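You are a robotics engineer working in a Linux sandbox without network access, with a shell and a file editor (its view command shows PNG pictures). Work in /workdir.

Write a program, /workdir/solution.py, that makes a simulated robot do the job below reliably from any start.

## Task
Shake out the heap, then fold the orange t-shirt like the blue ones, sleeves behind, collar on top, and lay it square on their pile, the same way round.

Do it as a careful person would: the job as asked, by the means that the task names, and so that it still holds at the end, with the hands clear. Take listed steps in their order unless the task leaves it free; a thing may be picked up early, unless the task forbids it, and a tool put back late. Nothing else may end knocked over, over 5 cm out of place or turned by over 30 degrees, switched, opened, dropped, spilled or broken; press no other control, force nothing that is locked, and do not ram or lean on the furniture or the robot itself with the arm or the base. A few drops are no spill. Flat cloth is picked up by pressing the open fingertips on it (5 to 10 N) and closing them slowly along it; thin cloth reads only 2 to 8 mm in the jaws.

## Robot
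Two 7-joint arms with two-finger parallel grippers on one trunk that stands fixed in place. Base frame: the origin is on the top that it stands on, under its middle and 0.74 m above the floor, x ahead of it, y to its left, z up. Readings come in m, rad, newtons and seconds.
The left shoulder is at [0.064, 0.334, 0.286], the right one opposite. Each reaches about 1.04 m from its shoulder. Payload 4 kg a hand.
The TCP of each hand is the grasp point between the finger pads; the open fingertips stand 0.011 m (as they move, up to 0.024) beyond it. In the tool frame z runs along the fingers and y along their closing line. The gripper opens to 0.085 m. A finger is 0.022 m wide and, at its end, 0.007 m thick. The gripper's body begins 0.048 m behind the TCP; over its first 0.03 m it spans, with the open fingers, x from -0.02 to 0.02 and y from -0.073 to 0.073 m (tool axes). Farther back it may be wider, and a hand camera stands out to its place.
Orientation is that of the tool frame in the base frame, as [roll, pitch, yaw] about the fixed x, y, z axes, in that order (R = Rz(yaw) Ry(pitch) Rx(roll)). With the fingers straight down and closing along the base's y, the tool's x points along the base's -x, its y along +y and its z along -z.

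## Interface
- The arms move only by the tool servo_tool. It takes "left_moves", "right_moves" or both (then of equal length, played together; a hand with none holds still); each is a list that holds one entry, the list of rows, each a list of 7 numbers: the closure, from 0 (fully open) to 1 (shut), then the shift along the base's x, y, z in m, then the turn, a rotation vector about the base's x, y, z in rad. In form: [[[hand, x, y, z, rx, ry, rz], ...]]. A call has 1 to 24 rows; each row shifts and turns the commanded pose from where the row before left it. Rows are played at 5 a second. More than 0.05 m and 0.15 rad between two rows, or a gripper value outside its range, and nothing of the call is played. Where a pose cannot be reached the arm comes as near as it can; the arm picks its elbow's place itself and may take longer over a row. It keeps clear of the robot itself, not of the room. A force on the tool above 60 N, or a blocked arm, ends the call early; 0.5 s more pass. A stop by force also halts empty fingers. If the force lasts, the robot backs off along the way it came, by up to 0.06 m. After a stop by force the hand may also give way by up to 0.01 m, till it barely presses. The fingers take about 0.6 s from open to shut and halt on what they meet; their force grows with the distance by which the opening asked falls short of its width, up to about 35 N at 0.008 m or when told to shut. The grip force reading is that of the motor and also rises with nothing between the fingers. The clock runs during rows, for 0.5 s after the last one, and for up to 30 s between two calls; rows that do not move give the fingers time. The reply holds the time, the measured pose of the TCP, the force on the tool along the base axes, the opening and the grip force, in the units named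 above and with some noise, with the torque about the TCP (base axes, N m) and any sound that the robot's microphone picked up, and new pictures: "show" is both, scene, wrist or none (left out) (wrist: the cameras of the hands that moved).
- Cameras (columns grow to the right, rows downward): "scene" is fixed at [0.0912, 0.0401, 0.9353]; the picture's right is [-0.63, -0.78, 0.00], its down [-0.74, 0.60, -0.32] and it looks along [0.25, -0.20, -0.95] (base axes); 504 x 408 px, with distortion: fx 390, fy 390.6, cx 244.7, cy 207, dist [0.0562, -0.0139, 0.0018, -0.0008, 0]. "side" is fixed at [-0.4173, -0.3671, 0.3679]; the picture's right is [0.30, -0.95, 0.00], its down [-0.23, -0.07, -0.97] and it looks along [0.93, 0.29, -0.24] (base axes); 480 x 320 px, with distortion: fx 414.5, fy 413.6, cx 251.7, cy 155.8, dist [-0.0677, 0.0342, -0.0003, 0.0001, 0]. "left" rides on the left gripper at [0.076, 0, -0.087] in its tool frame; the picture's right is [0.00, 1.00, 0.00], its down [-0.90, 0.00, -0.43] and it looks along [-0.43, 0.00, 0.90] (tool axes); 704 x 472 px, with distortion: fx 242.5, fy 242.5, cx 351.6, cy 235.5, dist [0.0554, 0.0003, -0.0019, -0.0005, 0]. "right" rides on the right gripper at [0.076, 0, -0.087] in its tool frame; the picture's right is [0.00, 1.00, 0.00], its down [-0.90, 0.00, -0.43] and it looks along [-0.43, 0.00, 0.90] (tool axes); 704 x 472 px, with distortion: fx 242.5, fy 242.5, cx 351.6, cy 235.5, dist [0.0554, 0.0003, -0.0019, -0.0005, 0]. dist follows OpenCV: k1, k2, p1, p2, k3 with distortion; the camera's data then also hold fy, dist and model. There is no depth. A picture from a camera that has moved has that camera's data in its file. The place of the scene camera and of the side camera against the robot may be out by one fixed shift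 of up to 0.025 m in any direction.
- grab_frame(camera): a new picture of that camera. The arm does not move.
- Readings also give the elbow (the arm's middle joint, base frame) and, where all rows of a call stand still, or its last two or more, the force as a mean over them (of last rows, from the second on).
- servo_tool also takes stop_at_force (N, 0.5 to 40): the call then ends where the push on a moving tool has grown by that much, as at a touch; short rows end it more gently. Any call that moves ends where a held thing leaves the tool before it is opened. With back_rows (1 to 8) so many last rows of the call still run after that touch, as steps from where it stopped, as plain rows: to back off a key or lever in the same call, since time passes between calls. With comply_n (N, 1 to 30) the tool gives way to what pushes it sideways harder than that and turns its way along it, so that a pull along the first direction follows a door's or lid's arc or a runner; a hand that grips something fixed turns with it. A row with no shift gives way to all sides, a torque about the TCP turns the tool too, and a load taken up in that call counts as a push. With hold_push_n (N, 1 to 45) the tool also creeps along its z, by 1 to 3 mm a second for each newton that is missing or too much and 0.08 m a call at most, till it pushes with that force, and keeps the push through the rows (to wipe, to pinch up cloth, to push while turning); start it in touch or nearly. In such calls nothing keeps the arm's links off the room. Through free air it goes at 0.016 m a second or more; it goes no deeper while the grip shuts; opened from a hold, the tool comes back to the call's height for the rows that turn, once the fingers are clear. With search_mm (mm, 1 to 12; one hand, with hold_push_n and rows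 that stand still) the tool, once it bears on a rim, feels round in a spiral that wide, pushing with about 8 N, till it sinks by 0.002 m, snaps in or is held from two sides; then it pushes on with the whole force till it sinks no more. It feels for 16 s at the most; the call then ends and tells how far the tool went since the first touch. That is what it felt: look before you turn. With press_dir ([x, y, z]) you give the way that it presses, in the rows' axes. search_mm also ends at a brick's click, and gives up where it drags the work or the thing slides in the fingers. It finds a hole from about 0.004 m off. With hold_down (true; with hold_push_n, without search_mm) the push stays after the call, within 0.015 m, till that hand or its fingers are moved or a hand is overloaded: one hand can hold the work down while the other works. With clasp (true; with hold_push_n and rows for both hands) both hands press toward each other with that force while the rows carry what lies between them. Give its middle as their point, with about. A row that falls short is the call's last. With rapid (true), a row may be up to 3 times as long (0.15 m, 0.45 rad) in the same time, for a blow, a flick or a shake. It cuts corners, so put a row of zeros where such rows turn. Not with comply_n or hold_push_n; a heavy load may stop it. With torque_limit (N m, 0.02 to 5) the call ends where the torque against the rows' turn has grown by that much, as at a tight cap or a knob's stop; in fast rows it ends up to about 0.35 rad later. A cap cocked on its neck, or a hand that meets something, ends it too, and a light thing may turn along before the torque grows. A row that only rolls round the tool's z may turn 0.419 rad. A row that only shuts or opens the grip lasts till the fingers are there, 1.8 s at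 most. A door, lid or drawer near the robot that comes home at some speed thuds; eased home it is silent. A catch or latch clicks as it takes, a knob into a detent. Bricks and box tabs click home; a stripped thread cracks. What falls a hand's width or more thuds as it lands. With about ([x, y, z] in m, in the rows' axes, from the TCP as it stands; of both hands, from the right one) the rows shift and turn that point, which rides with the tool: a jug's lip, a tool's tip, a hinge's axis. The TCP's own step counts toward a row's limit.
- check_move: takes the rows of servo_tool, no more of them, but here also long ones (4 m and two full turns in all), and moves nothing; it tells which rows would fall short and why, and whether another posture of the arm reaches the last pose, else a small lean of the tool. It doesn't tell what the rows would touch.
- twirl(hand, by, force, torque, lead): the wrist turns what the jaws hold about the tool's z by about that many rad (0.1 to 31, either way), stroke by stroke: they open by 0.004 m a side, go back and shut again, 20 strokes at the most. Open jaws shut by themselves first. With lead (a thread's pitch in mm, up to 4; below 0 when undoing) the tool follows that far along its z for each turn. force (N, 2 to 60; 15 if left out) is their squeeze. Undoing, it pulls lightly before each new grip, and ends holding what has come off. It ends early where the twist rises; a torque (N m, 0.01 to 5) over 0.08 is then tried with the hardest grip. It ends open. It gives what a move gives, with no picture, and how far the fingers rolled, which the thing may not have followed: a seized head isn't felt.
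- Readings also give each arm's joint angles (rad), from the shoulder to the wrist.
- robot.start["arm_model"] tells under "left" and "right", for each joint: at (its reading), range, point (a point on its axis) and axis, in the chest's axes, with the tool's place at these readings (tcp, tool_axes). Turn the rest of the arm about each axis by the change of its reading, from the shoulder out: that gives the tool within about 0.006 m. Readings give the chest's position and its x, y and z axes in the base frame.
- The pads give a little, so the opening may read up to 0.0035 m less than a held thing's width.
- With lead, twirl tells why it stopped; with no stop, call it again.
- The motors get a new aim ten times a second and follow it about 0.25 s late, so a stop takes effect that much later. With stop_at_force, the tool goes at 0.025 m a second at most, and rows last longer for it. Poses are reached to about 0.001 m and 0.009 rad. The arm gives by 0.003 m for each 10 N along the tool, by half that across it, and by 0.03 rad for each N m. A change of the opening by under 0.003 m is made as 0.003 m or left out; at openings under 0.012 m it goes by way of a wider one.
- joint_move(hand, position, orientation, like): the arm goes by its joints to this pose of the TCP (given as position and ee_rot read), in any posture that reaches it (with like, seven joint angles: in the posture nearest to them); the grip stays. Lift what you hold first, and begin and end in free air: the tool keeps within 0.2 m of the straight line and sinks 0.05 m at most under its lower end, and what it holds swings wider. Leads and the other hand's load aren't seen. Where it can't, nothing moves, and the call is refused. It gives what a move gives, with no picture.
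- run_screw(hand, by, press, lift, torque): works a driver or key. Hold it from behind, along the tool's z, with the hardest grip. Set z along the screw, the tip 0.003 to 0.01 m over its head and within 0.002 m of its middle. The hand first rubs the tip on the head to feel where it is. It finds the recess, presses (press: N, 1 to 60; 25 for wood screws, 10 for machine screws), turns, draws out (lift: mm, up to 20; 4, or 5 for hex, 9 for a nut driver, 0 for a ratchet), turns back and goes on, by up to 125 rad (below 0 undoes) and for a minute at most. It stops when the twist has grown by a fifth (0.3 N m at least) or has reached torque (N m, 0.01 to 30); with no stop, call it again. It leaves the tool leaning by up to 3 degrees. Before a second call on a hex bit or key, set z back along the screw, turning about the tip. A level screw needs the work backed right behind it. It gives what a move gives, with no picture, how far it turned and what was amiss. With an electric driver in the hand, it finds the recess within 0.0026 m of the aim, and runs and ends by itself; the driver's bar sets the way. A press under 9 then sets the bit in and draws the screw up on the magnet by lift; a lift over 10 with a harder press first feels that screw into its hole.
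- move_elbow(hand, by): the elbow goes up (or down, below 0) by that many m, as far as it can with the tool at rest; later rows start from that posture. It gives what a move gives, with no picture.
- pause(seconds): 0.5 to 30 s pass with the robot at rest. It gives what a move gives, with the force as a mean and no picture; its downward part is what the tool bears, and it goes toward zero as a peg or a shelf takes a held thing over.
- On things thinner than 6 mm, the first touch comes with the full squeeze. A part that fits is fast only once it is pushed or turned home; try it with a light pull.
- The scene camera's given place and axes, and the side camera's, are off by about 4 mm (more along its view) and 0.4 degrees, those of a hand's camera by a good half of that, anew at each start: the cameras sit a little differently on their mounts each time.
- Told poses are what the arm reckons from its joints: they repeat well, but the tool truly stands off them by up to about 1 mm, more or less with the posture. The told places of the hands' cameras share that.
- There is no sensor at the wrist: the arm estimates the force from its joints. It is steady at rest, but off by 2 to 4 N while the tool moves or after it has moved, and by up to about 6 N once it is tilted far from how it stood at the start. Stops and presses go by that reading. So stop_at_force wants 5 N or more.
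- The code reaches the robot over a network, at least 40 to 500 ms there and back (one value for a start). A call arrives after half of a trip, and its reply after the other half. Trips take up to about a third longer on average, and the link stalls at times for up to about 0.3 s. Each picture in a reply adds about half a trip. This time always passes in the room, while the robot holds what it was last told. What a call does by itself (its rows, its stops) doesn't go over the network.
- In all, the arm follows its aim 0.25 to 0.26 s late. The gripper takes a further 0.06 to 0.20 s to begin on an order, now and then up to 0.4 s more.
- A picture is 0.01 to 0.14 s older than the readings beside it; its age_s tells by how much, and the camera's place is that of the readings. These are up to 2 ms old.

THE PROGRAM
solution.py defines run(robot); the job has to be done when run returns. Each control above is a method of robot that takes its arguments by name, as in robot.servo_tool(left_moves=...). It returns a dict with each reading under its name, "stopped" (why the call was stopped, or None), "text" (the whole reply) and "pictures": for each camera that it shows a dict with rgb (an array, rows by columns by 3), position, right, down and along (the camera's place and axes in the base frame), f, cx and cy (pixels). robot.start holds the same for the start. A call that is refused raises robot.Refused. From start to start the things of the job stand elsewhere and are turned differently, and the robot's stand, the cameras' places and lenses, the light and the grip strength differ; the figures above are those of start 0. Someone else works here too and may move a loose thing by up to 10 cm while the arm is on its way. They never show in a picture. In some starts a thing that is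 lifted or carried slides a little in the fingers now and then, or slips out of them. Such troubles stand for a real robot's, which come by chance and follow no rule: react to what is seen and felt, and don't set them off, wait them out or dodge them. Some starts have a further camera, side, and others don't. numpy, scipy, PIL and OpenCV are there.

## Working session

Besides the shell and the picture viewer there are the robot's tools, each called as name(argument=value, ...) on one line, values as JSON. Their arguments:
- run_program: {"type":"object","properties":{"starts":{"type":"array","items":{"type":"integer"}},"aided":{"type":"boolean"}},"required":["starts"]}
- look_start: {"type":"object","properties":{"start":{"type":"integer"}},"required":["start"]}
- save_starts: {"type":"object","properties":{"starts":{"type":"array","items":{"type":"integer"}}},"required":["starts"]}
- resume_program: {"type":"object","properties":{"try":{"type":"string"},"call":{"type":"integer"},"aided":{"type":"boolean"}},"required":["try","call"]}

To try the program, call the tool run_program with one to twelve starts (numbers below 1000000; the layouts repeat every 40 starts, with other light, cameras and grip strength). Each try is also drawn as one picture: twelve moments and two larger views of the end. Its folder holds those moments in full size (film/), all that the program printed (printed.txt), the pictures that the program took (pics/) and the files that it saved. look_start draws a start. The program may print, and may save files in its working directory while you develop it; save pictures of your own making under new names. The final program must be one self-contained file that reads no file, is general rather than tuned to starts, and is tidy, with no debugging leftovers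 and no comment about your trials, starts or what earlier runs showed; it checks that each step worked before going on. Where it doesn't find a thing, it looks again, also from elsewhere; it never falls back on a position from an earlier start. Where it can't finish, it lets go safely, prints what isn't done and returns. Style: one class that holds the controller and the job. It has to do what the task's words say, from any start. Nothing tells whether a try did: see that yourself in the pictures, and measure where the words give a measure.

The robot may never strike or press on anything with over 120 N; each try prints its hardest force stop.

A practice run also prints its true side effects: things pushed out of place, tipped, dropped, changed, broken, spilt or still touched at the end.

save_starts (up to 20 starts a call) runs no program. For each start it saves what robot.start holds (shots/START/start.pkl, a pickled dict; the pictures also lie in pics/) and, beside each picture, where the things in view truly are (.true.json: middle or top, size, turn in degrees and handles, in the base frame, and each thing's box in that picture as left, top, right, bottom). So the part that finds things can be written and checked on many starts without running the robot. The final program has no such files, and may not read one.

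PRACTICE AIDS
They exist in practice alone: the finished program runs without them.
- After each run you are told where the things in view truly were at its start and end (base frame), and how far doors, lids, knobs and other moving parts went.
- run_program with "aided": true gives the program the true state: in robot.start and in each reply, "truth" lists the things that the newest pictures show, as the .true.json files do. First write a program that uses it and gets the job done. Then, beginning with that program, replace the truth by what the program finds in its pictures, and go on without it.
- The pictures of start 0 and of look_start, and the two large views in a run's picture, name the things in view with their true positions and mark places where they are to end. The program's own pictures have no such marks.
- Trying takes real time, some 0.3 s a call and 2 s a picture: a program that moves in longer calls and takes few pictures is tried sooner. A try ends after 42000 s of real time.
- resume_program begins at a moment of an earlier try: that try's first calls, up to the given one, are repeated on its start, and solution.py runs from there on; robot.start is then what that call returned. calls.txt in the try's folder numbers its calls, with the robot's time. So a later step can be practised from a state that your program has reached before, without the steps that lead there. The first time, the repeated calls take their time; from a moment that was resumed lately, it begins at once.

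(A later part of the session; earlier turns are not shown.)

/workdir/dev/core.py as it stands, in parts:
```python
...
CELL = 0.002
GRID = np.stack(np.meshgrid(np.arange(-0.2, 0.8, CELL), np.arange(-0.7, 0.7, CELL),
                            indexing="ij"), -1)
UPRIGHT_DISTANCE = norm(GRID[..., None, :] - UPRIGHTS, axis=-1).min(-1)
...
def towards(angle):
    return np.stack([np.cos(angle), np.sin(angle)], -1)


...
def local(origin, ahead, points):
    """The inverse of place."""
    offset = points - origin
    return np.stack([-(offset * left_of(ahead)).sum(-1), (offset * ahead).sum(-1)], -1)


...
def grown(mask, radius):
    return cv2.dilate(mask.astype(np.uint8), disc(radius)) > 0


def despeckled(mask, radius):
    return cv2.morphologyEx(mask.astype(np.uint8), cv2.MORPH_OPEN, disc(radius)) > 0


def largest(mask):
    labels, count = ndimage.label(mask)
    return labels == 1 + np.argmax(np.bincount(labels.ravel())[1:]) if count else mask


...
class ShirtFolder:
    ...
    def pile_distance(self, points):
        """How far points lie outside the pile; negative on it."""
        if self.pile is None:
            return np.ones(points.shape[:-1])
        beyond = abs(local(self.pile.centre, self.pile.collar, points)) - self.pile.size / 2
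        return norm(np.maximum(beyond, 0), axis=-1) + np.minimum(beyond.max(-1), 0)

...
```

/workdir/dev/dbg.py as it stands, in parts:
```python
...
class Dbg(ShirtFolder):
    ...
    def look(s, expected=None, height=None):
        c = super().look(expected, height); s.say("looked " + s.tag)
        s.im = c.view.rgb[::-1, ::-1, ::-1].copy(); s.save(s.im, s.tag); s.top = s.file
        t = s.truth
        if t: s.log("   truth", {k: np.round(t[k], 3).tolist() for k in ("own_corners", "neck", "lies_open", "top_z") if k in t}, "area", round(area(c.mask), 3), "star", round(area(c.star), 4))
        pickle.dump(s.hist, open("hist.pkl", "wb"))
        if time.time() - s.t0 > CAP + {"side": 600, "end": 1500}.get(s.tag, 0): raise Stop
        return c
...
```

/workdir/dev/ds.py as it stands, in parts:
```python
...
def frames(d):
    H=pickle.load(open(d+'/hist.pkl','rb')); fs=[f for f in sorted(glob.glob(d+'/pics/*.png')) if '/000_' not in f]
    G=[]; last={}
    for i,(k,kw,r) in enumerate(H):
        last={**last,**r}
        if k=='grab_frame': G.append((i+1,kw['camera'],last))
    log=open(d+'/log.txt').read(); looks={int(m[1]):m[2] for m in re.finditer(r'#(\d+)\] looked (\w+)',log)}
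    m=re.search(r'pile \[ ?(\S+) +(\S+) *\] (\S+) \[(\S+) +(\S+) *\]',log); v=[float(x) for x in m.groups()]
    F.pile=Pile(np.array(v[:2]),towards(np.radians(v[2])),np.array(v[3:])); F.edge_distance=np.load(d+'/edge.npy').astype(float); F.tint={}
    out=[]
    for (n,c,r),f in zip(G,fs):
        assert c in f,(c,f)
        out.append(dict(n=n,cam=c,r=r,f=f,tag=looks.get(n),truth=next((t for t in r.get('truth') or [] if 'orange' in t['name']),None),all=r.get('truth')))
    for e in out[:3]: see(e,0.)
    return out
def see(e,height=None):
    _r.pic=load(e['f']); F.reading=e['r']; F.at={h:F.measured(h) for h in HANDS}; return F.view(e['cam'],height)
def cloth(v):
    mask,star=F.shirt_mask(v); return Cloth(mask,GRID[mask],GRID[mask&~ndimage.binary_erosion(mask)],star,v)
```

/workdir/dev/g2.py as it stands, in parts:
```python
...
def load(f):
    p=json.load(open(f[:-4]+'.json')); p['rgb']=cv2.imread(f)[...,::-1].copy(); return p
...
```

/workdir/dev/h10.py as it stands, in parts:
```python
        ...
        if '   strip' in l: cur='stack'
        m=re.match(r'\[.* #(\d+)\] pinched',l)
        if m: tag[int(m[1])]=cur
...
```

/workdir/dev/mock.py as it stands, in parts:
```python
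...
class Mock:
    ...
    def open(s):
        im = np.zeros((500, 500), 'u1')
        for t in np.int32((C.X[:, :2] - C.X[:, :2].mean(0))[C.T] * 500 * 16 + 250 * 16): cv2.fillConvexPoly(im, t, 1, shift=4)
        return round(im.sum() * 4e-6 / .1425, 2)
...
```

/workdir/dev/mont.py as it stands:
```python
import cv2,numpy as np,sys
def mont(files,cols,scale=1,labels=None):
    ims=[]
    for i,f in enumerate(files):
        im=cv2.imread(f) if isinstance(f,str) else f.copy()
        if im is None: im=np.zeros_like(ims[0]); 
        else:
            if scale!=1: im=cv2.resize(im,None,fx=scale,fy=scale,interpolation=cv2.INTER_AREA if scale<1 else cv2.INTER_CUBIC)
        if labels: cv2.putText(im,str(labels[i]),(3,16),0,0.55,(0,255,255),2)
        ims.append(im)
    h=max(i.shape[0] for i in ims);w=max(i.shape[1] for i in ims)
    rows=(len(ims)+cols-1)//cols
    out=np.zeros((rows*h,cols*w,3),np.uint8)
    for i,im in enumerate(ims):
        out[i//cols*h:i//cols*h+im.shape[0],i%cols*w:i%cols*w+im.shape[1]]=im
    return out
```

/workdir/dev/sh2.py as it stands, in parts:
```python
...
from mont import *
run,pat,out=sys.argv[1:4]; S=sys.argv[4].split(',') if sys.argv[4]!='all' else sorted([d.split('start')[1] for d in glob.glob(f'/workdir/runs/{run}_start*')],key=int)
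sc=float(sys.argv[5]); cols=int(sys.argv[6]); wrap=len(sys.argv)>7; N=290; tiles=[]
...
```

```bash
cd /workdir/dev; cat > m3.py <<'E'
"""hem lays: cuffs and neck in the lay's axes, hanging and laid"""
from ds import *
np.set_printoptions(linewidth=250,suppress=True,precision=3)
for run in sys.argv[1:]:
  for d in sorted(glob.glob(f'/workdir/runs/{run}_start*')):
    log=open(d+'/log.txt').read(); H=pickle.load(open(d+'/hist.pkl','rb'))
    for m in re.finditer(r'LAY (flat|swap) \S+ \((\[.*?\]), (-?\d+), (-?\d)\)',log):
        rest=log[m.end():]; st=re.search(r'#(\d+)\] stretched',rest); lk=re.search(r'#(\d+)\] looked',rest); pn=re.search(r'#(\d+)\] pinched',rest)
        if not(st and lk and pn) or int(st[1])>int(lk[1]): continue
        prev=re.findall(r'LAY (\w+).*',log[:m.start()])[-1]; sh=re.findall(r'shape (\S+) (\w+)',log[:m.start()])[-1]
        end,drag=np.array(eval(m[2])),towards(np.radians(int(m[3])))
        def T(n):
            t=next((t for t in H[n-1][2].get('truth') or [] if 'orange' in t['name']),None)
            return None if t is None else np.array(t['own_corners']+[t['neck']])
        A,B=T(int(st[1])+1),T(int(lk[1]))
        if A is None or B is None: continue
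        a=local(end,drag,A[:,:2])+(0,.42); b=local(end,drag,B[:,:2])
        print(d[-8:].replace('_start','/'),m[1],prev[:4],sh[1][:4].ljust(4),'hang',a[2:].round(2).tolist(),A[2:,2].round(2),'laid',b[2:].round(2).tolist(),B[2:,2].round(2))
E
python3 m3.py 010 011 012; python3 sh2.py 012 '(06|11)_swap|(05|09)_swap|12_flat|(05|10|08|11)_sleeves|04_diam' a 2020,2029 1.4 4 wrap
```

```text
/17 flat slee None hang [[0.18, -0.0], [-0.16, 0.02], [-0.0, -0.0]] [0.12 0.1  0.06] laid [[0.17, -0.27], [-0.13, -0.29], [-0.0, -0.39]] [0. 0. 0.]
/32 flat slee None hang [[0.18, -0.01], [-0.19, -0.0], [-0.01, 0.01]] [0.12 0.12 0.06] laid [[0.16, -0.27], [-0.18, -0.27], [-0.01, -0.38]] [0.   0.   0.01]
tart1001 flat diam None hang [[0.16, -0.01], [-0.19, -0.01], [-0.01, -0.01]] [0.12 0.13 0.07] laid [[0.16, -0.28], [-0.21, -0.31], [-0.01, -0.39]] [0.   0.01 0.  ]
tart1004 flat slee None hang [[-0.16, -0.01], [0.17, -0.01], [0.01, 0.01]] [0.11 0.12 0.05] laid [[-0.15, -0.29], [0.13, -0.34], [0.01, -0.39]] [0.   0.03 0.  ]
tart1004 flat flat True hang [[0.13, -0.01], [-0.17, 0.03], [-0.05, -0.02]] [0.1  0.11 0.04] laid [[0.06, -0.47], [0.03, -0.26], [-0.06, -0.4]] [0.01 0.   0.  ]
tart1007 flat slee None hang [[0.18, -0.02], [-0.15, 0.0], [0.02, 0.01]] [0.11 0.1  0.06] laid [[0.2, -0.29], [-0.15, -0.32], [0.03, -0.4]] [0.   0.01 0.  ]
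tart1010 flat slee True hang [[0.15, -0.02], [-0.15, -0.01], [0.02, -0.05]] [0.1  0.1  0.04] laid [[-0.12, -0.15], [-0.2, -0.32], [0.05, -0.24]] [0.02 0.   0.01]
tart1010 flat slee None hang [[0.17, -0.01], [-0.18, 0.01], [-0.03, -0.02]] [0.12 0.14 0.07] laid [[0.14, -0.27], [-0.18, -0.26], [-0.03, -0.38]] [0. 0. 0.]
tart1014 flat slee None hang [[0.15, -0.02], [-0.14, 0.01], [-0.01, 0.01]] [0.12 0.12 0.06] laid [[0.15, -0.31], [-0.15, -0.26], [-0.01, -0.39]] [0. 0. 0.]
tart1014 flat slee None hang [[0.2, -0.03], [-0.12, 0.01], [0.03, -0.04]] [0.14 0.12 0.07] laid [[0.19, -0.26], [-0.12, -0.31], [0.02, -0.4]] [0.01 0.01 0.  ]
tart1015 flat slee None hang [[0.18, -0.01], [-0.18, -0.01], [-0.01, 0.01]] [0.12 0.12 0.06] laid [[0.17, -0.28], [-0.18, -0.29], [-0.02, -0.39]] [0.   0.01 0.  ]
tart1019 flat slee None hang [[0.19, 0.0], [-0.16, 0.0], [0.02, 0.01]] [0.13 0.12 0.07] laid [[0.17, -0.32], [-0.18, -0.27], [-0.0, -0.37]] [0.02 0.   0.  ]
tart1027 flat slee None hang [[0.18, -0.02], [-0.16, 0.02], [0.03, -0.03]] [0.12 0.1  0.06] laid [[0.16, -0.32], [-0.15, -0.29], [0.01, -0.4]] [0. 0. 0.]
tart1036 flat slee None hang [[0.17, -0.05], [-0.14, -0.03], [0.04, -0.0]] [0.14 0.11 0.07] laid [[0.1, -0.3], [-0.17, -0.28], [0.01, -0.37]] [0.02 0.   0.  ]
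tart2001 flat slee None hang [[0.18, -0.0], [-0.16, -0.01], [0.03, -0.0]] [0.14 0.12 0.07] laid [[0.17, -0.26], [-0.16, -0.29], [0.02, -0.39]] [0. 0. 0.]
tart2004 flat slee True hang [[-0.17, 0.03], [0.13, -0.03], [-0.01, -0.01]] [0.13 0.12 0.06] laid [[-0.2, -0.25], [0.08, -0.32], [-0.04, -0.37]] [0.   0.01 0.  ]
tart2004 flat slee None hang [[0.19, -0.02], [-0.14, -0.0], [0.01, -0.03]] [0.13 0.12 0.06] laid [[0.16, -0.33], [-0.16, -0.28], [-0.03, -0.39]] [0.   0.   0.01]
tart2007 flat slee None hang [[0.22, -0.04], [-0.15, 0.01], [0.03, -0.02]] [0.13 0.1  0.06] laid [[0.17, -0.33], [-0.14, -0.29], [0.03, -0.39]] [0.04 0.   0.  ]
tart2007 flat flat Fals hang [[0.15, -0.07], [-0.14, 0.02], [0.02, 0.0]] [0.13 0.12 0.07] laid [[0.14, -0.34], [-0.14, -0.29], [0.0, -0.38]] [0.02 0.   0.01]
tart2012 flat slee None hang [[0.17, -0.01], [-0.17, 0.01], [0.01, -0.0]] [0.13 0.1  0.06] laid [[0.14, -0.33], [-0.17, -0.31], [-0.01, -0.39]] [0.02 0.   0.  ]
tart2012 swap flat Fals hang [[0.16, -0.04], [-0.17, -0.01], [-0.01, -0.01]] [0.11 0.1  0.05] laid [[0.15, -0.33], [-0.17, -0.31], [-0.01, -0.38]] [0.01 0.   0.  ]
tart2012 flat swap Fals hang [[0.16, -0.03], [-0.15, -0.03], [-0.01, 0.0]] [0.15 0.13 0.09] laid [[0.13, -0.32], [-0.17, -0.33], [-0.01, -0.38]] [0.01 0.   0.  ]
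tart2012 flat slee None hang [[0.16, -0.03], [-0.16, -0.02], [-0.0, -0.01]] [0.13 0.12 0.07] laid [[0.13, -0.33], [-0.18, -0.3], [-0.03, -0.38]] [0.01 0.   0.  ]
tart2013 flat slee None hang [[0.17, -0.02], [-0.16, 0.02], [0.02, -0.01]] [0.13 0.1  0.06] laid [[0.14, -0.28], [-0.16, -0.29], [0.0, -0.38]] [0. 0. 0.]
tart2013 flat diam True hang [[-0.06, 0.06], [0.11, -0.04], [0.01, -0.0]] [0.14 0.11 0.07] laid [[-0.09, -0.22], [0.1, -0.32], [0.01, -0.34]] [0.   0.03 0.  ]
tart2015 flat slee None hang [[0.2, -0.0], [-0.15, 0.02], [0.02, -0.01]] [0.12 0.11 0.07] laid [[0.17, -0.31], [-0.14, -0.29], [0.02, -0.39]] [0.04 0.   0.  ]
tart2015 flat flat Fals hang [[0.18, -0.05], [-0.12, 0.02], [0.0, 0.02]] [0.14 0.12 0.08] laid [[0.15, -0.33], [-0.13, -0.28], [-0.0, -0.36]] [0.03 0.   0.  ]
tart2020 swap slee True hang [[0.14, 0.04], [-0.16, -0.03], [0.01, -0.04]] [0.12 0.13 0.05] laid [[0.12, -0.21], [-0.16, -0.3], [0.06, -0.39]] [0. 0. 0.]
tart2020 swap slee True hang [[0.14, 0.02], [-0.17, 0.01], [0.01, -0.03]] [0.11 0.12 0.04] laid [[0.15, -0.26], [-0.15, -0.3], [0.05, -0.39]] [0.   0.   0.01]
tart2022 flat slee None hang [[0.17, -0.01], [-0.18, 0.0], [0.01, -0.01]] [0.13 0.11 0.06] laid [[0.13, -0.29], [-0.17, -0.21], [-0.02, -0.35]] [0.01 0.   0.  ]
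tart2027 flat slee None hang [[0.18, -0.03], [-0.16, 0.0], [0.02, -0.04]] [0.12 0.11 0.06] laid [[0.19, -0.3], [-0.15, -0.3], [0.01, -0.41]] [0. 0. 0.]
tart2029 swap diam True hang [[0.11, 0.0], [-0.14, 0.01], [0.0, -0.01]] [0.1  0.1  0.02] laid [[0.16, -0.33], [-0.16, -0.32], [0.02, -0.41]] [0.01 0.   0.01]
tart2029 swap slee True hang [[0.15, -0.05], [-0.09, -0.01], [0.01, -0.01]] [0.12 0.12 0.04] laid [[0.17, -0.31], [-0.11, -0.32], [0.02, -0.39]] [0.02 0.05 0.01]
tart2029 flat slee True hang [[0.17, 0.05], [-0.13, 0.0], [0.06, -0.0]] [0.13 0.11 0.05] laid [[0.19, -0.26], [-0.14, -0.3], [0.06, -0.38]] [0. 0. 0.]
tart2030 flat slee None hang [[0.19, -0.01], [-0.14, 0.03], [0.02, 0.01]] [0.13 0.11 0.06] laid [[0.18, -0.27], [-0.14, -0.28], [0.01, -0.39]] [0. 0. 0.]
```

View /workdir/v/a.png

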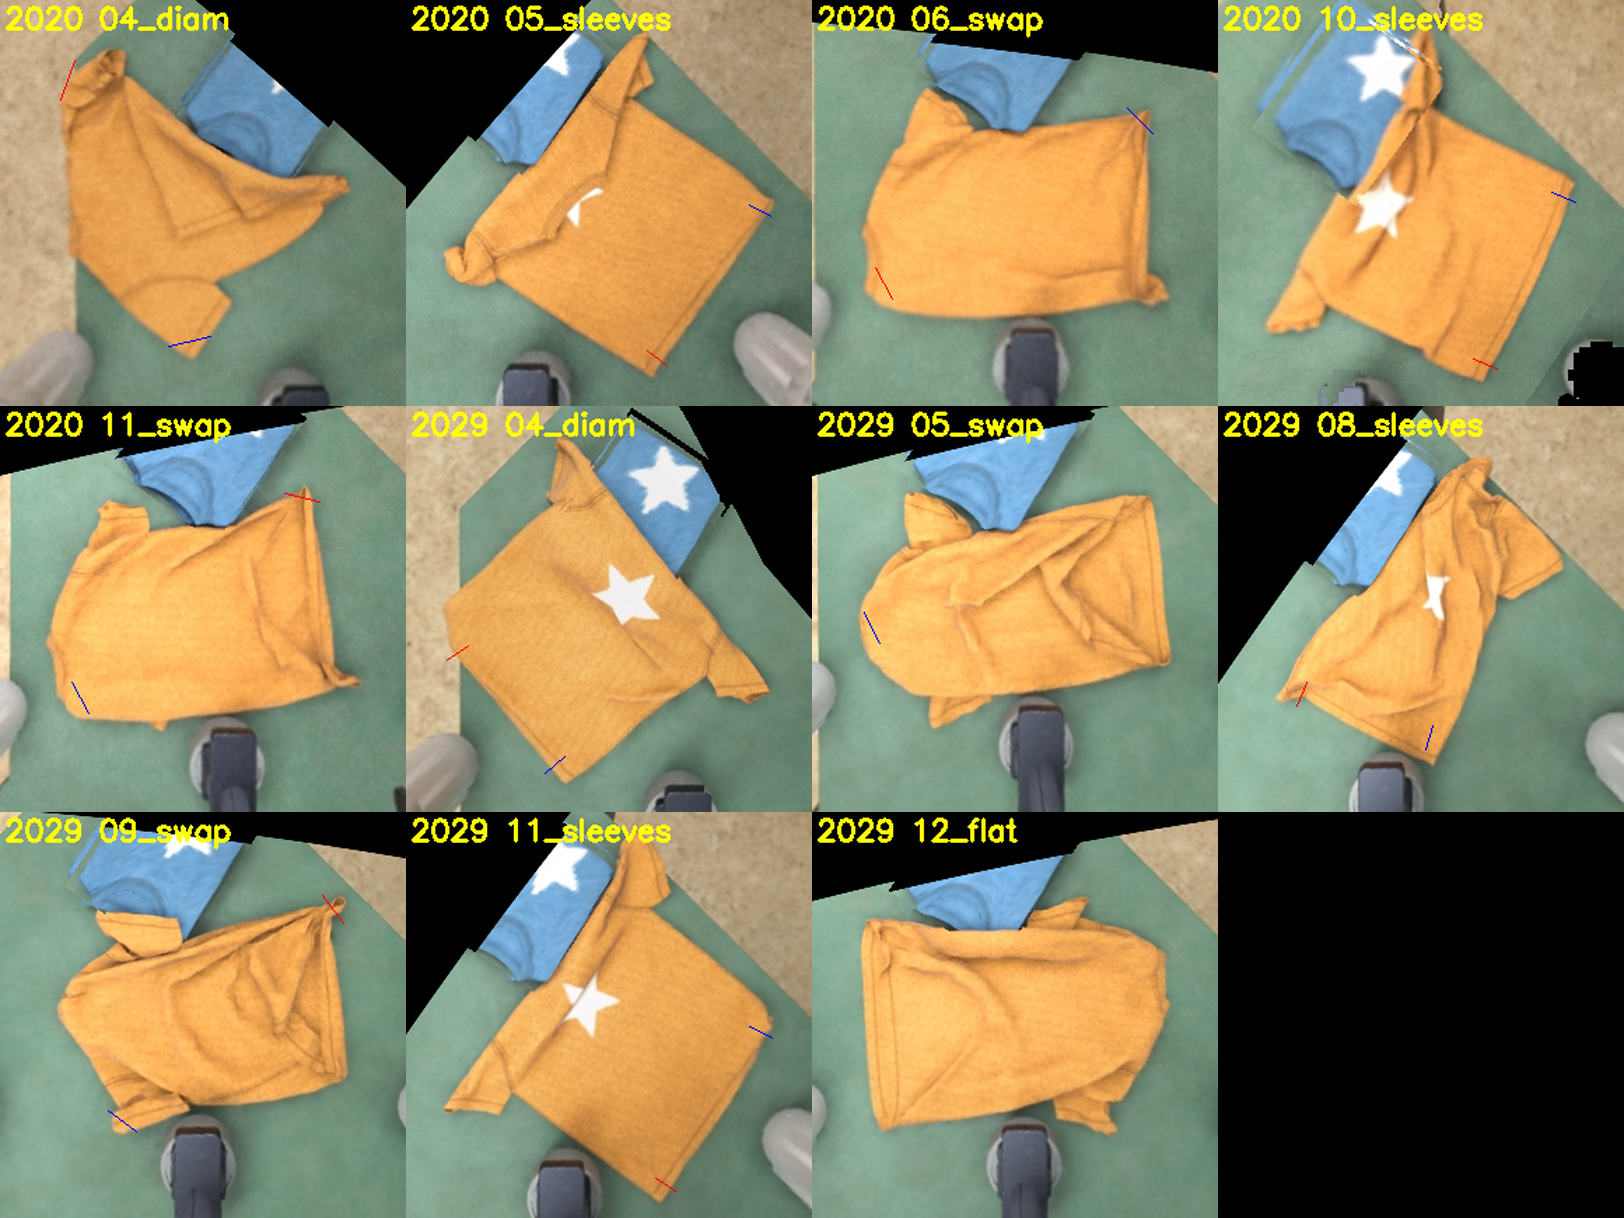

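```bash
cd /workdir/dev; cat > m4.py <<'E'
"""ropes: diameter, flap length, what the flap is, and what came next"""
from ds import *
import ds
for run in sys.argv[1:]:
  for d in sorted(glob.glob(f'/workdir/runs/{run}_start*')):
    log=open(d+'/log.txt').read(); fr={e['n']:e for e in frames(d)}
    L=list(re.finditer(r'LAY (\w+) \S+ \((\[.*?\]), (-?\d+), (-?\d)\)',log))
    for i,m in enumerate(L):
        if m[1] not in('rope','flap'): continue
        lk=re.search(r'#(\d+)\] looked',log[m.end():])
        if not lk: continue
        e=fr[int(lk[1])]; c=cloth(see(e)); held=np.array(eval(m[2]))
        if e['truth'] is None or not len(c.points): continue
        P=np.array(e['truth']['own_corners']+[e['truth']['neck']])[:,:2]; N='hhccn'
        who=lambda p:(lambda k:f"{N[k]}{k}:{norm(P[k]-p):.2f}")(norm(P-p,axis=1).argmin())
        body=despeckled(c.mask,.034); depth=norm(c.points-held,axis=1)
        ln=CELL*ndimage.distance_transform_edt(~body)[c.mask]*(depth>.13)*(depth<depth.max()-.07)
        print(d[-4:],m[1],'held',who(held),'far',who(c.points[depth.argmax()]),f'diam {cdist(c.outline,c.outline).max():.3f} flap {ln.max():.3f}',who(c.points[ln.argmax()]),'->',L[i+1][1] if i+1<len(L) else '')
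E
python3 m4.py 011 012
```

```text
1001 rope held c3:0.03 far h1:0.05 diam 0.441 flap 0.003 c3:0.11 -> rope
1001 rope held h1:0.04 far c3:0.01 diam 0.451 flap 0.006 c3:0.09 -> rope
1001 rope held c3:0.03 far c2:0.01 diam 0.482 flap 0.009 h1:0.07 -> diam
1001 rope held h1:0.04 far h0:0.05 diam 0.261 flap 0.000 c3:0.07 -> rope
1001 rope held h0:0.10 far c2:0.02 diam 0.363 flap 0.020 h1:0.00 -> 
1004 rope held n4:0.01 far h1:0.01 diam 0.404 flap 0.012 c2:0.06 -> flap
1004 flap held c2:0.04 far c3:0.01 diam 0.455 flap 0.002 h1:0.12 -> rope
1004 rope held c3:0.00 far h1:0.07 diam 0.460 flap 0.013 c2:0.03 -> rope
1004 rope held h1:0.03 far c3:0.00 diam 0.468 flap 0.007 c3:0.09 -> diam
1004 rope held c2:0.01 far c3:0.02 diam 0.486 flap 0.006 n4:0.03 -> diam
1004 rope held h0:0.01 far c2:0.01 diam 0.470 flap 0.004 h1:0.06 -> diam
1007 rope held c3:0.03 far h1:0.01 diam 0.439 flap 0.003 n4:0.10 -> rope
1007 rope held c2:0.01 far c3:0.02 diam 0.448 flap 0.010 h0:0.02 -> rope
1007 rope held c3:0.01 far h1:0.02 diam 0.439 flap 0.006 c2:0.10 -> rope
1007 rope held h1:0.01 far c3:0.08 diam 0.458 flap 0.006 c2:0.05 -> rope
1007 rope held c3:0.06 far h1:0.06 diam 0.419 flap 0.006 n4:0.05 -> flap
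1007 flap held n4:0.02 far h1:0.01 diam 0.376 flap 0.006 h0:0.02 -> rope
1007 rope held h1:0.01 far n4:0.05 diam 0.409 flap 0.007 h0:0.09 -> flap
1007 flap held h0:0.07 far c2:0.00 diam 0.430 flap 0.009 n4:0.08 -> rope
1007 rope held c2:0.01 far h0:0.01 diam 0.495 flap 0.008 h1:0.00 -> diam
1009 rope held c3:0.04 far c2:0.04 diam 0.431 flap 0.002 h1:0.06 -> rope
1009 rope held c2:0.03 far h0:0.01 diam 0.459 flap 0.012 c3:0.04 -> rope
1009 rope held h0:0.00 far c2:0.07 diam 0.488 flap 0.002 n4:0.04 -> diam
1009 rope held c3:0.01 far h1:0.06 diam 0.481 flap 0.002 h1:0.07 -> diam
1009 rope held h0:0.01 far c3:0.06 diam 0.295 flap 0.002 c2:0.04 -> rope
1009 rope held c3:0.03 far h1:0.01 diam 0.458 flap 0.012 c2:0.01 -> rope
1009 rope held h1:0.01 far c3:0.11 diam 0.474 flap 0.012 c2:0.01 -> rope
1009 rope held c3:0.09 far h1:0.00 diam 0.404 flap 0.004 h0:0.12 -> rope
1009 rope held h1:0.01 far c3:0.06 diam 0.459 flap 0.023 h0:0.01 -> diam
1010 rope held n4:0.03 far h0:0.01 diam 0.410 flap 0.012 c2:0.03 -> flap
1010 flap held c2:0.01 far h0:0.05 diam 0.462 flap 0.009 n4:0.07 -> rope
1010 rope held h0:0.04 far c2:0.00 diam 0.491 flap 0.006 n4:0.09 -> diam
1010 rope held h1:0.02 far c3:0.10 diam 0.458 flap 0.032 c2:0.01 -> rope
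1010 rope held c3:0.05 far h1:0.01 diam 0.486 flap 0.002 h0:0.08 -> diam
1014 rope held n4:0.02 far h0:0.04 diam 0.407 flap 0.012 c2:0.04 -> flap
1014 flap held c2:0.01 far c3:0.03 diam 0.458 flap 0.002 n4:0.07 -> rope
1014 rope held c3:0.02 far h1:0.00 diam 0.473 flap 0.008 h0:0.07 -> rope
1014 rope held h1:0.01 far c3:0.02 diam 0.470 flap 0.004 c3:0.10 -> diam
1014 rope held n4:0.02 far h1:0.01 diam 0.464 flap 0.010 c2:0.03 -> rope
1014 rope held h1:0.01 far c3:0.02 diam 0.506 flap 0.006 c3:0.08 -> diam
1015 rope held c3:0.08 far c2:0.01 diam 0.416 flap 0.006 n4:0.05 -> flap
1015 flap held n4:0.04 far c3:0.06 diam 0.286 flap 0.008 c2:0.06 -> rope
1015 rope held c3:0.03 far h1:0.01 diam 0.416 flap 0.003 h0:0.05 -> rope
1015 rope held h1:0.01 far c3:0.02 diam 0.482 flap 0.007 c2:0.07 -> diam
1019 rope held n4:0.01 far h1:0.03 diam 0.432 flap 0.004 c3:0.05 -> rope
1019 rope held h1:0.04 far n4:0.04 diam 0.443 flap 0.002 h0:0.11 -> rope
1019 rope held n4:0.04 far h0:0.00 diam 0.471 flap 0.008 c3:0.02 -> rope
1019 rope held h0:0.00 far c2:0.01 diam 0.514 flap 0.006 n4:0.02 -> diam
1020 rope held n4:0.01 far h0:0.02 diam 0.393 flap 0.008 c3:0.03 -> flap
1020 flap held c3:0.01 far c2:0.02 diam 0.421 flap 0.006 c2:0.09 -> rope
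1020 rope held c2:0.03 far h0:0.00 diam 0.426 flap 0.002 c3:0.10 -> rope
1020 rope held h0:0.02 far c2:0.06 diam 0.467 flap 0.002 n4:0.09 -> diam
1020 rope held h1:0.01 far c3:0.01 diam 0.450 flap 0.015 c2:0.01 -> rope
1020 rope held c3:0.02 far c2:0.00 diam 0.491 flap 0.008 h0:0.00 -> diam
1027 rope held n4:0.01 far h0:0.02 diam 0.411 flap 0.008 c2:0.05 -> flap
1027 flap held c2:0.04 far h0:0.01 diam 0.454 flap 0.009 h1:0.02 -> rope
1027 rope held h0:0.02 far c2:0.01 diam 0.484 flap 0.017 n4:0.05 -> diam
1027 rope held c3:0.03 far c2:0.01 diam 0.460 flap 0.007 h0:0.09 -> rope
1027 rope held c2:0.02 far c3:0.01 diam 0.460 flap 0.003 n4:0.08 -> rope
1027 rope held c3:0.02 far h1:0.02 diam 0.492 flap 0.002 c2:0.11 -> diam
1027 rope held h0:0.01 far c2:0.00 diam 0.500 flap 0.008 n4:0.09 -> diam
1032 rope held n4:0.02 far h1:0.04 diam 0.411 flap 0.002 c3:0.04 -> rope
1032 rope held h1:0.05 far n4:0.02 diam 0.435 flap 0.002 n4:0.14 -> rope
1032 rope held n4:0.01 far h0:0.06 diam 0.449 flap 0.002 h0:0.09 -> rope
1032 rope held h0:0.03 far n4:0.04 diam 0.465 flap 0.007 h1:0.04 -> rope
1032 rope held n4:0.01 far h0:0.03 diam 0.473 flap 0.006 c2:0.02 -> diam
1032 rope held h1:0.01 far c3:0.07 diam 0.472 flap 0.006 c2:0.06 -> rope
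1032 rope held c3:0.04 far h1:0.03 diam 0.442 flap 0.002 h0:0.15 -> rope
1032 rope held h1:0.02 far c3:0.01 diam 0.444 flap 0.006 c3:0.08 -> rope
1032 rope held c3:0.02 far c2:0.02 diam 0.469 flap 0.008 n4:0.06 -> diam
1036 rope held n4:0.01 far h0:0.02 diam 0.353 flap 0.002 h1:0.09 -> rope
1036 rope held h0:0.01 far n4:0.11 diam 0.448 flap 0.006 c3:0.04 -> rope
1036 rope held c2:0.06 far h0:0.03 diam 0.415 flap 0.006 h1:0.01 -> rope
1036 rope held h0:0.01 far c2:0.01 diam 0.374 flap 0.004 c3:0.05 -> rope
1036 rope held c2:0.01 far c3:0.02 diam 0.476 flap 0.010 h0:0.12 -> diam
1036 rope held h0:0.03 far c2:0.01 diam 0.503 flap 0.008 n4:0.05 -> diam
2001 rope held c3:0.02 far c2:0.02 diam 0.453 flap 0.004 c2:0.06 -> diam
2001 rope held h1:0.02 far c3:0.09 diam 0.482 flap 0.013 n4:0.03 -> diam
2001 rope held h1:0.02 far c3:0.09 diam 0.472 flap 0.002 c3:0.05 -> diam
2004 rope held n4:0.01 far h0:0.01 diam 0.398 flap 0.020 c2:0.06 -> flap
2004 flap held c2:0.05 far c3:0.02 diam 0.435 flap 0.003 h1:0.03 -> rope
2004 rope held c3:0.01 far h1:0.00 diam 0.465 flap 0.007 c2:0.04 -> diam
2004 rope held h0:0.01 far c2:0.02 diam 0.481 flap 0.002 c2:0.11 -> diam
2007 rope held c3:0.02 far h1:0.03 diam 0.442 flap 0.004 h0:0.10 -> diam
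2007 rope held h0:0.02 far c2:0.00 diam 0.501 flap 0.006 c3:0.07 -> diam
2007 rope held c3:0.01 far h1:0.04 diam 0.452 flap 0.004 h0:0.05 -> 
2012 rope held c3:0.03 far h1:0.02 diam 0.435 flap 0.004 c2:0.07 -> rope
2012 rope held h1:0.01 far c3:0.01 diam 0.479 flap 0.012 c3:0.09 -> diam
2013 rope held c3:0.02 far h1:0.01 diam 0.459 flap 0.002 h0:0.10 -> diam
2013 rope held h1:0.03 far n4:0.03 diam 0.444 flap 0.002 c2:0.11 -> diam
2015 rope held c3:0.07 far h1:0.11 diam 0.385 flap 0.004 h0:0.02 -> rope
2015 rope held h1:0.09 far c3:0.10 diam 0.382 flap 0.004 n4:0.06 -> rope
2015 rope held c3:0.07 far h1:0.02 diam 0.394 flap 0.002 c2:0.09 -> rope
2015 rope held h1:0.01 far n4:0.05 diam 0.393 flap 0.003 c3:0.06 -> rope
2015 rope held n4:0.02 far h1:0.01 diam 0.413 flap 0.008 c2:0.07 -> flap
2015 flap held c2:0.05 far c3:0.01 diam 0.434 flap 0.006 h1:0.09 -> diam
2018 rope held n4:0.01 far h0:0.01 diam 0.387 flap 0.010 c3:0.06 -> flap
2018 flap held h0:0.07 far c2:0.05 diam 0.372 flap 0.095 n4:0.08 -> rope
2018 rope held c2:0.06 far h0:0.10 diam 0.423 flap 0.213 c3:0.07 -> flap
2018 flap held h0:0.06 far c2:0.01 diam 0.351 flap 0.026 h1:0.00 -> rope
2018 rope held c2:0.01 far c3:0.03 diam 0.441 flap 0.086 h1:0.06 -> diam
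2018 rope held h1:0.01 far c3:0.08 diam 0.269 flap 0.090 h0:0.09 -> flap
2018 flap held h1:0.11 far n4:0.08 diam 0.292 flap 0.006 h0:0.05 -> rope
2018 rope held n4:0.05 far h0:0.01 diam 0.369 flap 0.012 c2:0.01 -> flap
2018 flap held c2:0.02 far c3:0.00 diam 0.353 flap 0.007 n4:0.05 -> rope
2018 rope held c3:0.01 far c2:0.06 diam 0.429 flap 0.002 n4:0.11 -> rope
2018 rope held c2:0.04 far h0:0.07 diam 0.302 flap 0.061 n4:0.13 -> flap
2018 flap held n4:0.10 far h1:0.05 diam 0.286 flap 0.011 c3:0.05 -> 
2020 rope held n4:0.02 far h0:0.03 diam 0.414 flap 0.007 c3:0.05 -> flap
2020 flap held c3:0.02 far h1:0.02 diam 0.456 flap 0.004 h0:0.04 -> diam
2020 rope held c2:0.02 far h0:0.04 diam 0.493 flap 0.007 c3:0.03 -> diam
2022 rope held n4:0.01 far h0:0.04 diam 0.410 flap 0.010 c2:0.04 -> flap
2022 flap held c2:0.02 far h0:0.01 diam 0.469 flap 0.011 h1:0.01 -> diam
2027 rope held n4:0.02 far h1:0.01 diam 0.411 flap 0.006 c2:0.08 -> rope
2027 rope held h0:0.01 far n4:0.06 diam 0.390 flap 0.004 c3:0.09 -> rope
2027 rope held n4:0.04 far h1:0.01 diam 0.424 flap 0.007 c3:0.01 -> flap
2027 flap held c3:0.00 far h0:0.04 diam 0.309 flap 0.006 n4:0.03 -> rope
2027 rope held h0:0.01 far c2:0.01 diam 0.449 flap 0.011 h1:0.01 -> diam
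2027 rope held h0:0.03 far n4:0.11 diam 0.387 flap 0.002 h1:0.05 -> 
2029 rope held n4:0.01 far h0:0.00 diam 0.361 flap 0.012 c2:0.04 -> flap
2029 flap held c2:0.03 far c3:0.01 diam 0.491 flap 0.003 h0:0.11 -> diam
2029 rope held n4:0.01 far h1:0.09 diam 0.449 flap 0.002 h0:0.08 -> diam
2030 rope held n4:0.01 far h0:0.01 diam 0.406 flap 0.018 c3:0.05 -> flap
2030 flap held c3:0.02 far h1:0.01 diam 0.462 flap 0.002 h1:0.11 -> diam
2030 rope held h1:0.02 far c3:0.01 diam 0.497 flap 0.004 n4:0.06 -> diam
```

```bash
cd /workdir/dev; cat > m5.py <<'E'
"""m5.py run/start: masks of the looks"""
from ds import *
T=[]
for rs in sys.argv[1].split(','):
  d='/workdir/runs/'+rs.replace('/','_start')
  for e in [e for e in frames(d) if e['tag']][:int(sys.argv[2])]:
    v=see(e); c=cloth(v); im=v.rgb[...,::-1].copy(); im[c.mask&~ndimage.binary_erosion(c.mask)]=(0,0,255); im[c.star]=(255,0,255)
    w=cv2.applyColorMap(np.uint8(np.clip(v.warmth*200+60,0,255)),cv2.COLORMAP_JET); w[~v.seen]=0
    i,j=((c.points.mean(0)-GRID[0,0])/CELL).astype(int)
    for a in (im,w):
        a=cv2.copyMakeBorder(a,150,150,150,150,0)[i:i+300,j:j+300][::-1,::-1].copy(); cv2.putText(a,e['cam']+' %.2f'%np.median(v.warmth[c.mask]),(3,16),0,.6,(255,255,255),2); T.append(a)
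  print(rs,F.tint)
cv2.imwrite('/workdir/v/a.png',mont(T,6,1))
E
python3 m5.py 012/2018 12
```

```text
012/2018 {'left': array([-0.15415068, -0.16372013]), 'right': array([-0.16178695, -0.17509385]), 'scene': array([-0.14842001, -0.16805911])}
```

View /workdir/v/a.png

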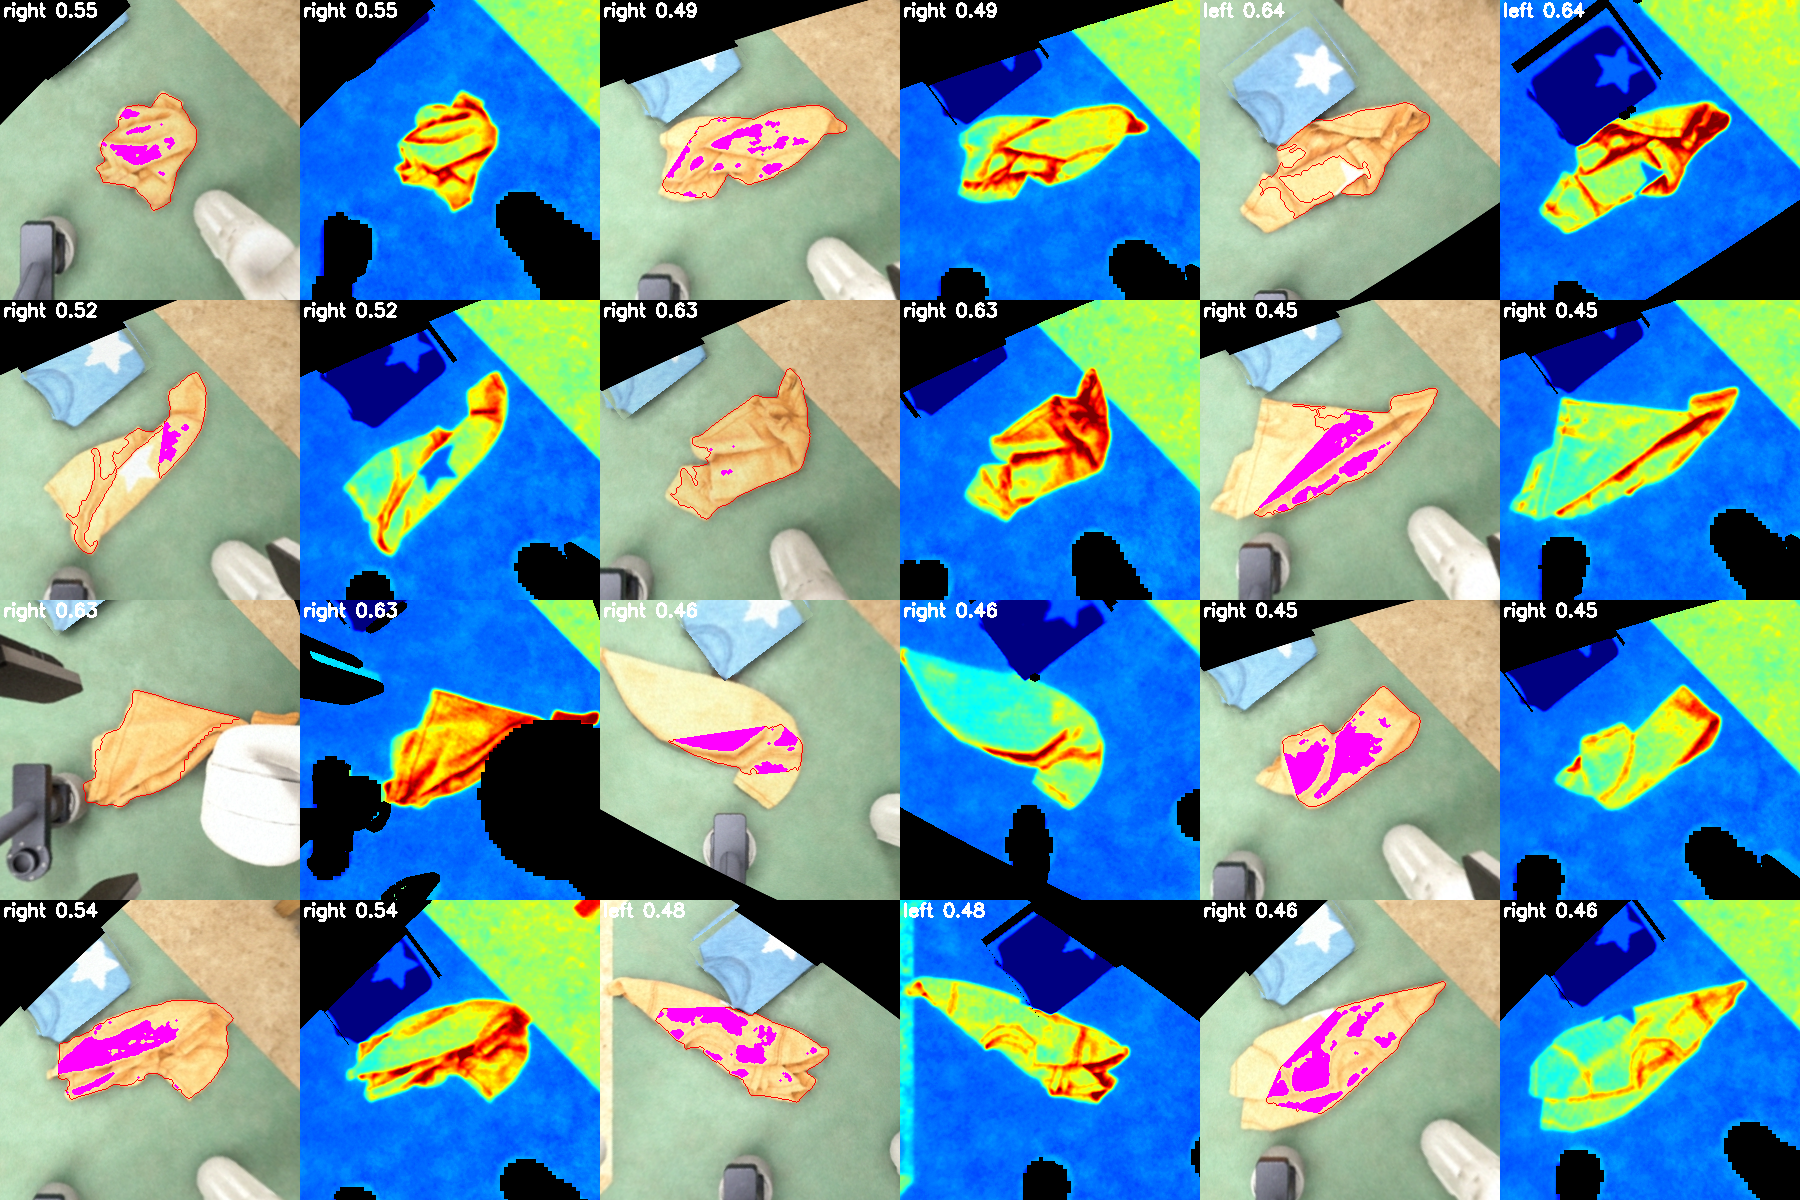

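```bash
cd /workdir/dev; cat > m6.py <<'E'
"""colour ranges in all looks"""
from ds import *
out=[]
for run in sys.argv[1:]:
  for d in sorted(glob.glob(f'/workdir/runs/{run}_start*')):
    try: fr=[e for e in frames(d) if e['tag']]
    except Exception as x: print(d,x); continue
    R=[]
    for e in fr[:6]:
        v=see(e); on=v.seen&(F.edge_distance>.015)
        m=largest(despeckled((v.warmth>.15)&on,.002)); inner=~grown(~m,.008)
        b=largest(despeckled((v.warmth<-.12)&on,.004)); bi=~grown(~b,.008)
        t=on&~grown(m|b,.015)&(UPRIGHT_DISTANCE>.1)&(F.pile_distance(GRID)>.04)
        fl=v.seen&(F.edge_distance<-.01)&(F.edge_distance>-.04)
        if not inner.any(): continue
        R.append([*np.percentile(v.warmth[inner],(2,10,50)),np.percentile(v.warmth[bi],90) if bi.sum()>100 else np.nan,*np.percentile(v.warmth[t],(.1,99.9)),np.median(v.warmth[fl]) if fl.any() else np.nan])
    R=np.array(R); print(d[-13:],'shirt p2,10,50',R[:,:3].min(0).round(2),R[:,2].max().round(2),'blue',np.nanmax(R[:,3]).round(2),'table',R[:,4].min().round(2),R[:,5].max().round(2),'floor',np.nanmax(R[:,6]).round(2))
E
python3 m6.py 009 010 011 012 2>&1 | grep -v Warn | sort -k5 | cut -c1-130; grep -B12 "looked diam" ../runs/012_start2018/log.txt | cut -c1-230
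```

```text
  R=np.array(R); print(d[-13:],'shirt p2,10,50',R[:,:3].min(0).round(2),R[:,2].max().round(2),'blue',np.nanmax(R[:,3]).round(2),'t
ns/010_start1 shirt p2,10,50 [0.7  0.74 0.86] 0.95 blue -0.44 table -0.06 0.4 floor 0.4
ns/010_start9 shirt p2,10,50 [0.7  0.75 0.87] 0.98 blue -0.42 table -0.06 0.23 floor 0.39
ns/010_start4 shirt p2,10,50 [0.7  0.76 0.88] 0.94 blue -0.45 table -0.06 0.42 floor 0.4
012_start2013 shirt p2,10,50 [0.4  0.79 0.88] 1.07 blue -0.39 table -0.1 0.42 floor 0.4
s/009_start20 shirt p2,10,50 [0.8  0.87 1.03] 1.07 blue -0.48 table -0.08 0.42 floor 0.41
012_start2018 shirt p2,10,50 [0.24 0.27 0.39] 0.63 blue -0.36 table -0.06 0.3 floor 0.37
011_start1020 shirt p2,10,50 [0.27 0.36 0.63] 0.89 blue -0.44 table -0.07 0.42 floor 0.41
011_start1007 shirt p2,10,50 [0.35 0.39 0.53] 0.74 blue -0.32 table -0.05 0.35 floor 0.39
s/010_start36 shirt p2,10,50 [0.33 0.41 0.87] 1.04 blue -0.43 table -0.06 0.42 floor 0.4
011_start1015 shirt p2,10,50 [0.38 0.42 0.52] 0.82 blue -0.2 table -0.1 0.38 floor 0.38
012_start2001 shirt p2,10,50 [0.45 0.49 0.58] 0.79 blue -0.43 table -0.07 0.34 floor 0.38
011_start1036 shirt p2,10,50 [0.44 0.5  0.68] 0.84 blue -0.42 table -0.05 0.41 floor 0.39
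s/010_start25 shirt p2,10,50 [0.47 0.5  0.72] 1.01 blue -0.33 table -0.21 0.54 floor 0.38
011_start1027 shirt p2,10,50 [0.23 0.51 0.61] 0.79 blue -0.31 table -0.11 0.4 floor 0.39
012_start2012 shirt p2,10,50 [0.48 0.52 0.6 ] 0.95 blue -0.28 table -0.1 0.41 floor 0.38
s/009_start29 shirt p2,10,50 [0.51 0.55 0.68] 0.92 blue -0.4 table -0.1 0.41 floor 0.4
ns/009_start6 shirt p2,10,50 [0.53 0.57 0.69] 0.87 blue -0.43 table -0.04 0.39 floor 0.4
012_start2007 shirt p2,10,50 [0.25 0.61 0.76] 0.99 blue -0.38 table -0.06 0.43 floor 0.4
s/010_start34 shirt p2,10,50 [0.54 0.61 0.8 ] 1.03 blue -0.34 table -0.14 0.45 floor 0.39
s/010_start14 shirt p2,10,50 [0.58 0.62 0.72] 0.91 blue -0.43 table -0.05 0.4 floor 0.39
011_start1019 shirt p2,10,50 [0.55 0.62 0.75] 0.98 blue -0.4 table -0.06 0.4 floor 0.41
s/009_start34 shirt p2,10,50 [0.54 0.62 0.87] 1.04 blue -0.38 table -0.06 0.44 floor 0.37
011_start1009 shirt p2,10,50 [0.61 0.65 0.8 ] 0.98 blue -0.42 table -0.08 0.27 floor 0.39
ns/009_start1 shirt p2,10,50 [0.63 0.67 0.8 ] 0.94 blue -0.43 table -0.06 0.38 floor 0.4
012_start2022 shirt p2,10,50 [0.62 0.69 0.81] 0.95 blue -0.35 table -0.09 0.43 floor 0.39
011_start1004 shirt p2,10,50 [0.16 0.69 0.97] 1.05 blue -0.46 table -0.05 0.43 floor 0.41
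s/009_start32 shirt p2,10,50 [0.66 0.71 0.92] 1.01 blue -0.39 table -0.06 0.47 floor 0.4
s/010_start32 shirt p2,10,50 [0.67 0.71 0.92] 1.02 blue -0.39 table -0.06 0.49 floor 0.4
s/010_start15 shirt p2,10,50 [0.17 0.71 0.92] 1.07 blue -0.42 table -0.12 0.4 floor 0.42
s/010_start19 shirt p2,10,50 [0.69 0.72 0.8 ] 0.97 blue -0.45 table -0.05 0.42 floor 0.41
012_start2027 shirt p2,10,50 [0.67 0.73 0.83] 0.92 blue -0.44 table -0.06 0.39 floor 0.4
011_start1014 shirt p2,10,50 [0.69 0.73 0.86] 0.97 blue -0.43 table -0.08 0.42 floor 0.41
012_start2015 shirt p2,10,50 [0.34 0.74 0.85] 1.01 blue -0.43 table -0.08 0.42 floor 0.4
s/010_start17 shirt p2,10,50 [0.62 0.74 0.91] 0.99 blue -0.35 table -0.05 0.43 floor 0.39
012_start2030 shirt p2,10,50 [0.71 0.77 0.86] 0.97 blue -0.41 table -0.12 0.44 floor 0.39
012_start2004 shirt p2,10,50 [0.71 0.77 0.91] 0.98 blue -0.44 table -0.09 0.41 floor 0.4
s/009_start12 shirt p2,10,50 [0.72 0.79 0.92] 1.06 blue -0.37 table -0.09 0.41 floor 0.41
ns/009_start0 shirt p2,10,50 [0.78 0.82 0.96] 0.99 blue nan table -0.04 0.39 floor 0.41
s/009_start13 shirt p2,10,50 [0.17 0.82 0.97] 1.08 blue -0.35 table -0.1 0.43 floor 0.4
011_start1032 shirt p2,10,50 [0.75 0.82 0.98] 1.07 blue -0.37 table -0.05 0.45 floor 0.41
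012_start2029 shirt p2,10,50 [0.81 0.86 0.99] 1.07 blue -0.44 table -0.11 0.6 floor 0.41
012_start2020 shirt p2,10,50 [0.39 0.88 0.98] 1.08 blue -0.46 table -0.07 0.43 floor 0.43
ns/009_start3 shirt p2,10,50 [0.72 0.88 1.  ] 1.05 blue -0.44 table -0.06 0.42 floor 0.42
s/009_start39 shirt p2,10,50 [0.82 0.9  1.  ] 1.06 blue -0.44 table -0.06 0.29 floor 0.39
011_start1010 shirt p2,10,50 [0.84 0.9  1.02] 1.07 blue -0.4 table -0.11 0.44 floor 0.39
ns/009_start2 shirt p2,10,50 [0.75 0.93 1.02] 1.07 blue -0.4 table -0.09 0.45 floor 0.41
s/010_start10 shirt p2,10,50 [0.83 0.93 1.04] 1.06 blue -0.47 table -0.06 0.43 floor 0.4
011_start1001 shirt p2,10,50 [0.87 0.95 1.04] 1.07 blue -0.45 table -0.07 0.44 floor 0.41
   offers [('rope', 200), ('rope', 215), ('rope', 243), ('rope', 244), ('rope', 269), ('diam', 100)] diameter 0.441
   plan 10.0 (7.4s) [[0.33, -0.325], [0.102, 0.01]] {'r': [0.33, -0.33, 0.03, 2.18, -0.0, 0.0], 'l': [0.12, -0.01, 0.03, -0.52, 0.42, -0.24]} ([0.09, -0.32], -157, 1)
  LAY diam 10.0 ([0.09, -0.32], -157, 1)
    joint_move right [ 1.8 -0.7  1.4  2.2  0.8  1.2  1.4] -> [-0.1  0.1  0.   2.2 -0.   0.9  2.4] 5.8
    joint_move left [ 0.7  0.5 -0.6  1.9 -0.1  1.2 -0.7] -> [ 0.9  0.4 -0.2  1.9 -0.2  1.2 -0.5] 1.7
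[244s 3134 #103] pinched l [0.116, -0.007, 0.031] F[3.2, 0.1, 12.6] w0.0073 r [0.329, -0.326, 0.025] F[-0.3, 0.2, 0.4] w0.004
[250s 3336 #108] stretched 0.383 -> 0.431 l [0.273, -0.008, 0.35] F[2.9, -3.2, 0.9] w0.0067 r [0.438, -0.403, 0.349] F[-0.9, 3.1, 0.5] w0.004
    joint_move right [-0.6 -0.4 -0.4  1.6 -0.2  1.9  0.6] -> [ 0.4 -0.4 -0.   1.6 -0.   1.9  0. ] 3.3
    joint_move left [ 1.   0.5 -0.5  0.8  0.1  1.8  1.1] -> [ 1.1  0.5 -0.2  0.8 -0.1  1.8  1.2] 1.6
    joint_move right [-0.   0.1  0.6  1.7 -0.   1.4  0.6] -> [-0.4  0.1  0.1  1.7 -0.   1.4  0.5] 2.2
    joint_move left [ 0.   0.1  0.6  1.7 -0.   1.4  0.6] -> [-0.5  0.1  0.   1.7  0.   1.4  0.5] 2.5
    joint_move right [-0.2 -0.7 -0.5  1.9 -0.2  1.9 -1.6] -> [ 1.4 -0.4 -0.1  1.9  0.   1.8 -2.7] 4.7
[286s 4331 #125] looked diam l [0.36, 0.5, 0.33] F[0.1, 0.0, 1.0] w0.0853 r [0.081, -0.231, 0.398] F[-0.8, 1.0, -0.3] w0.0853
```

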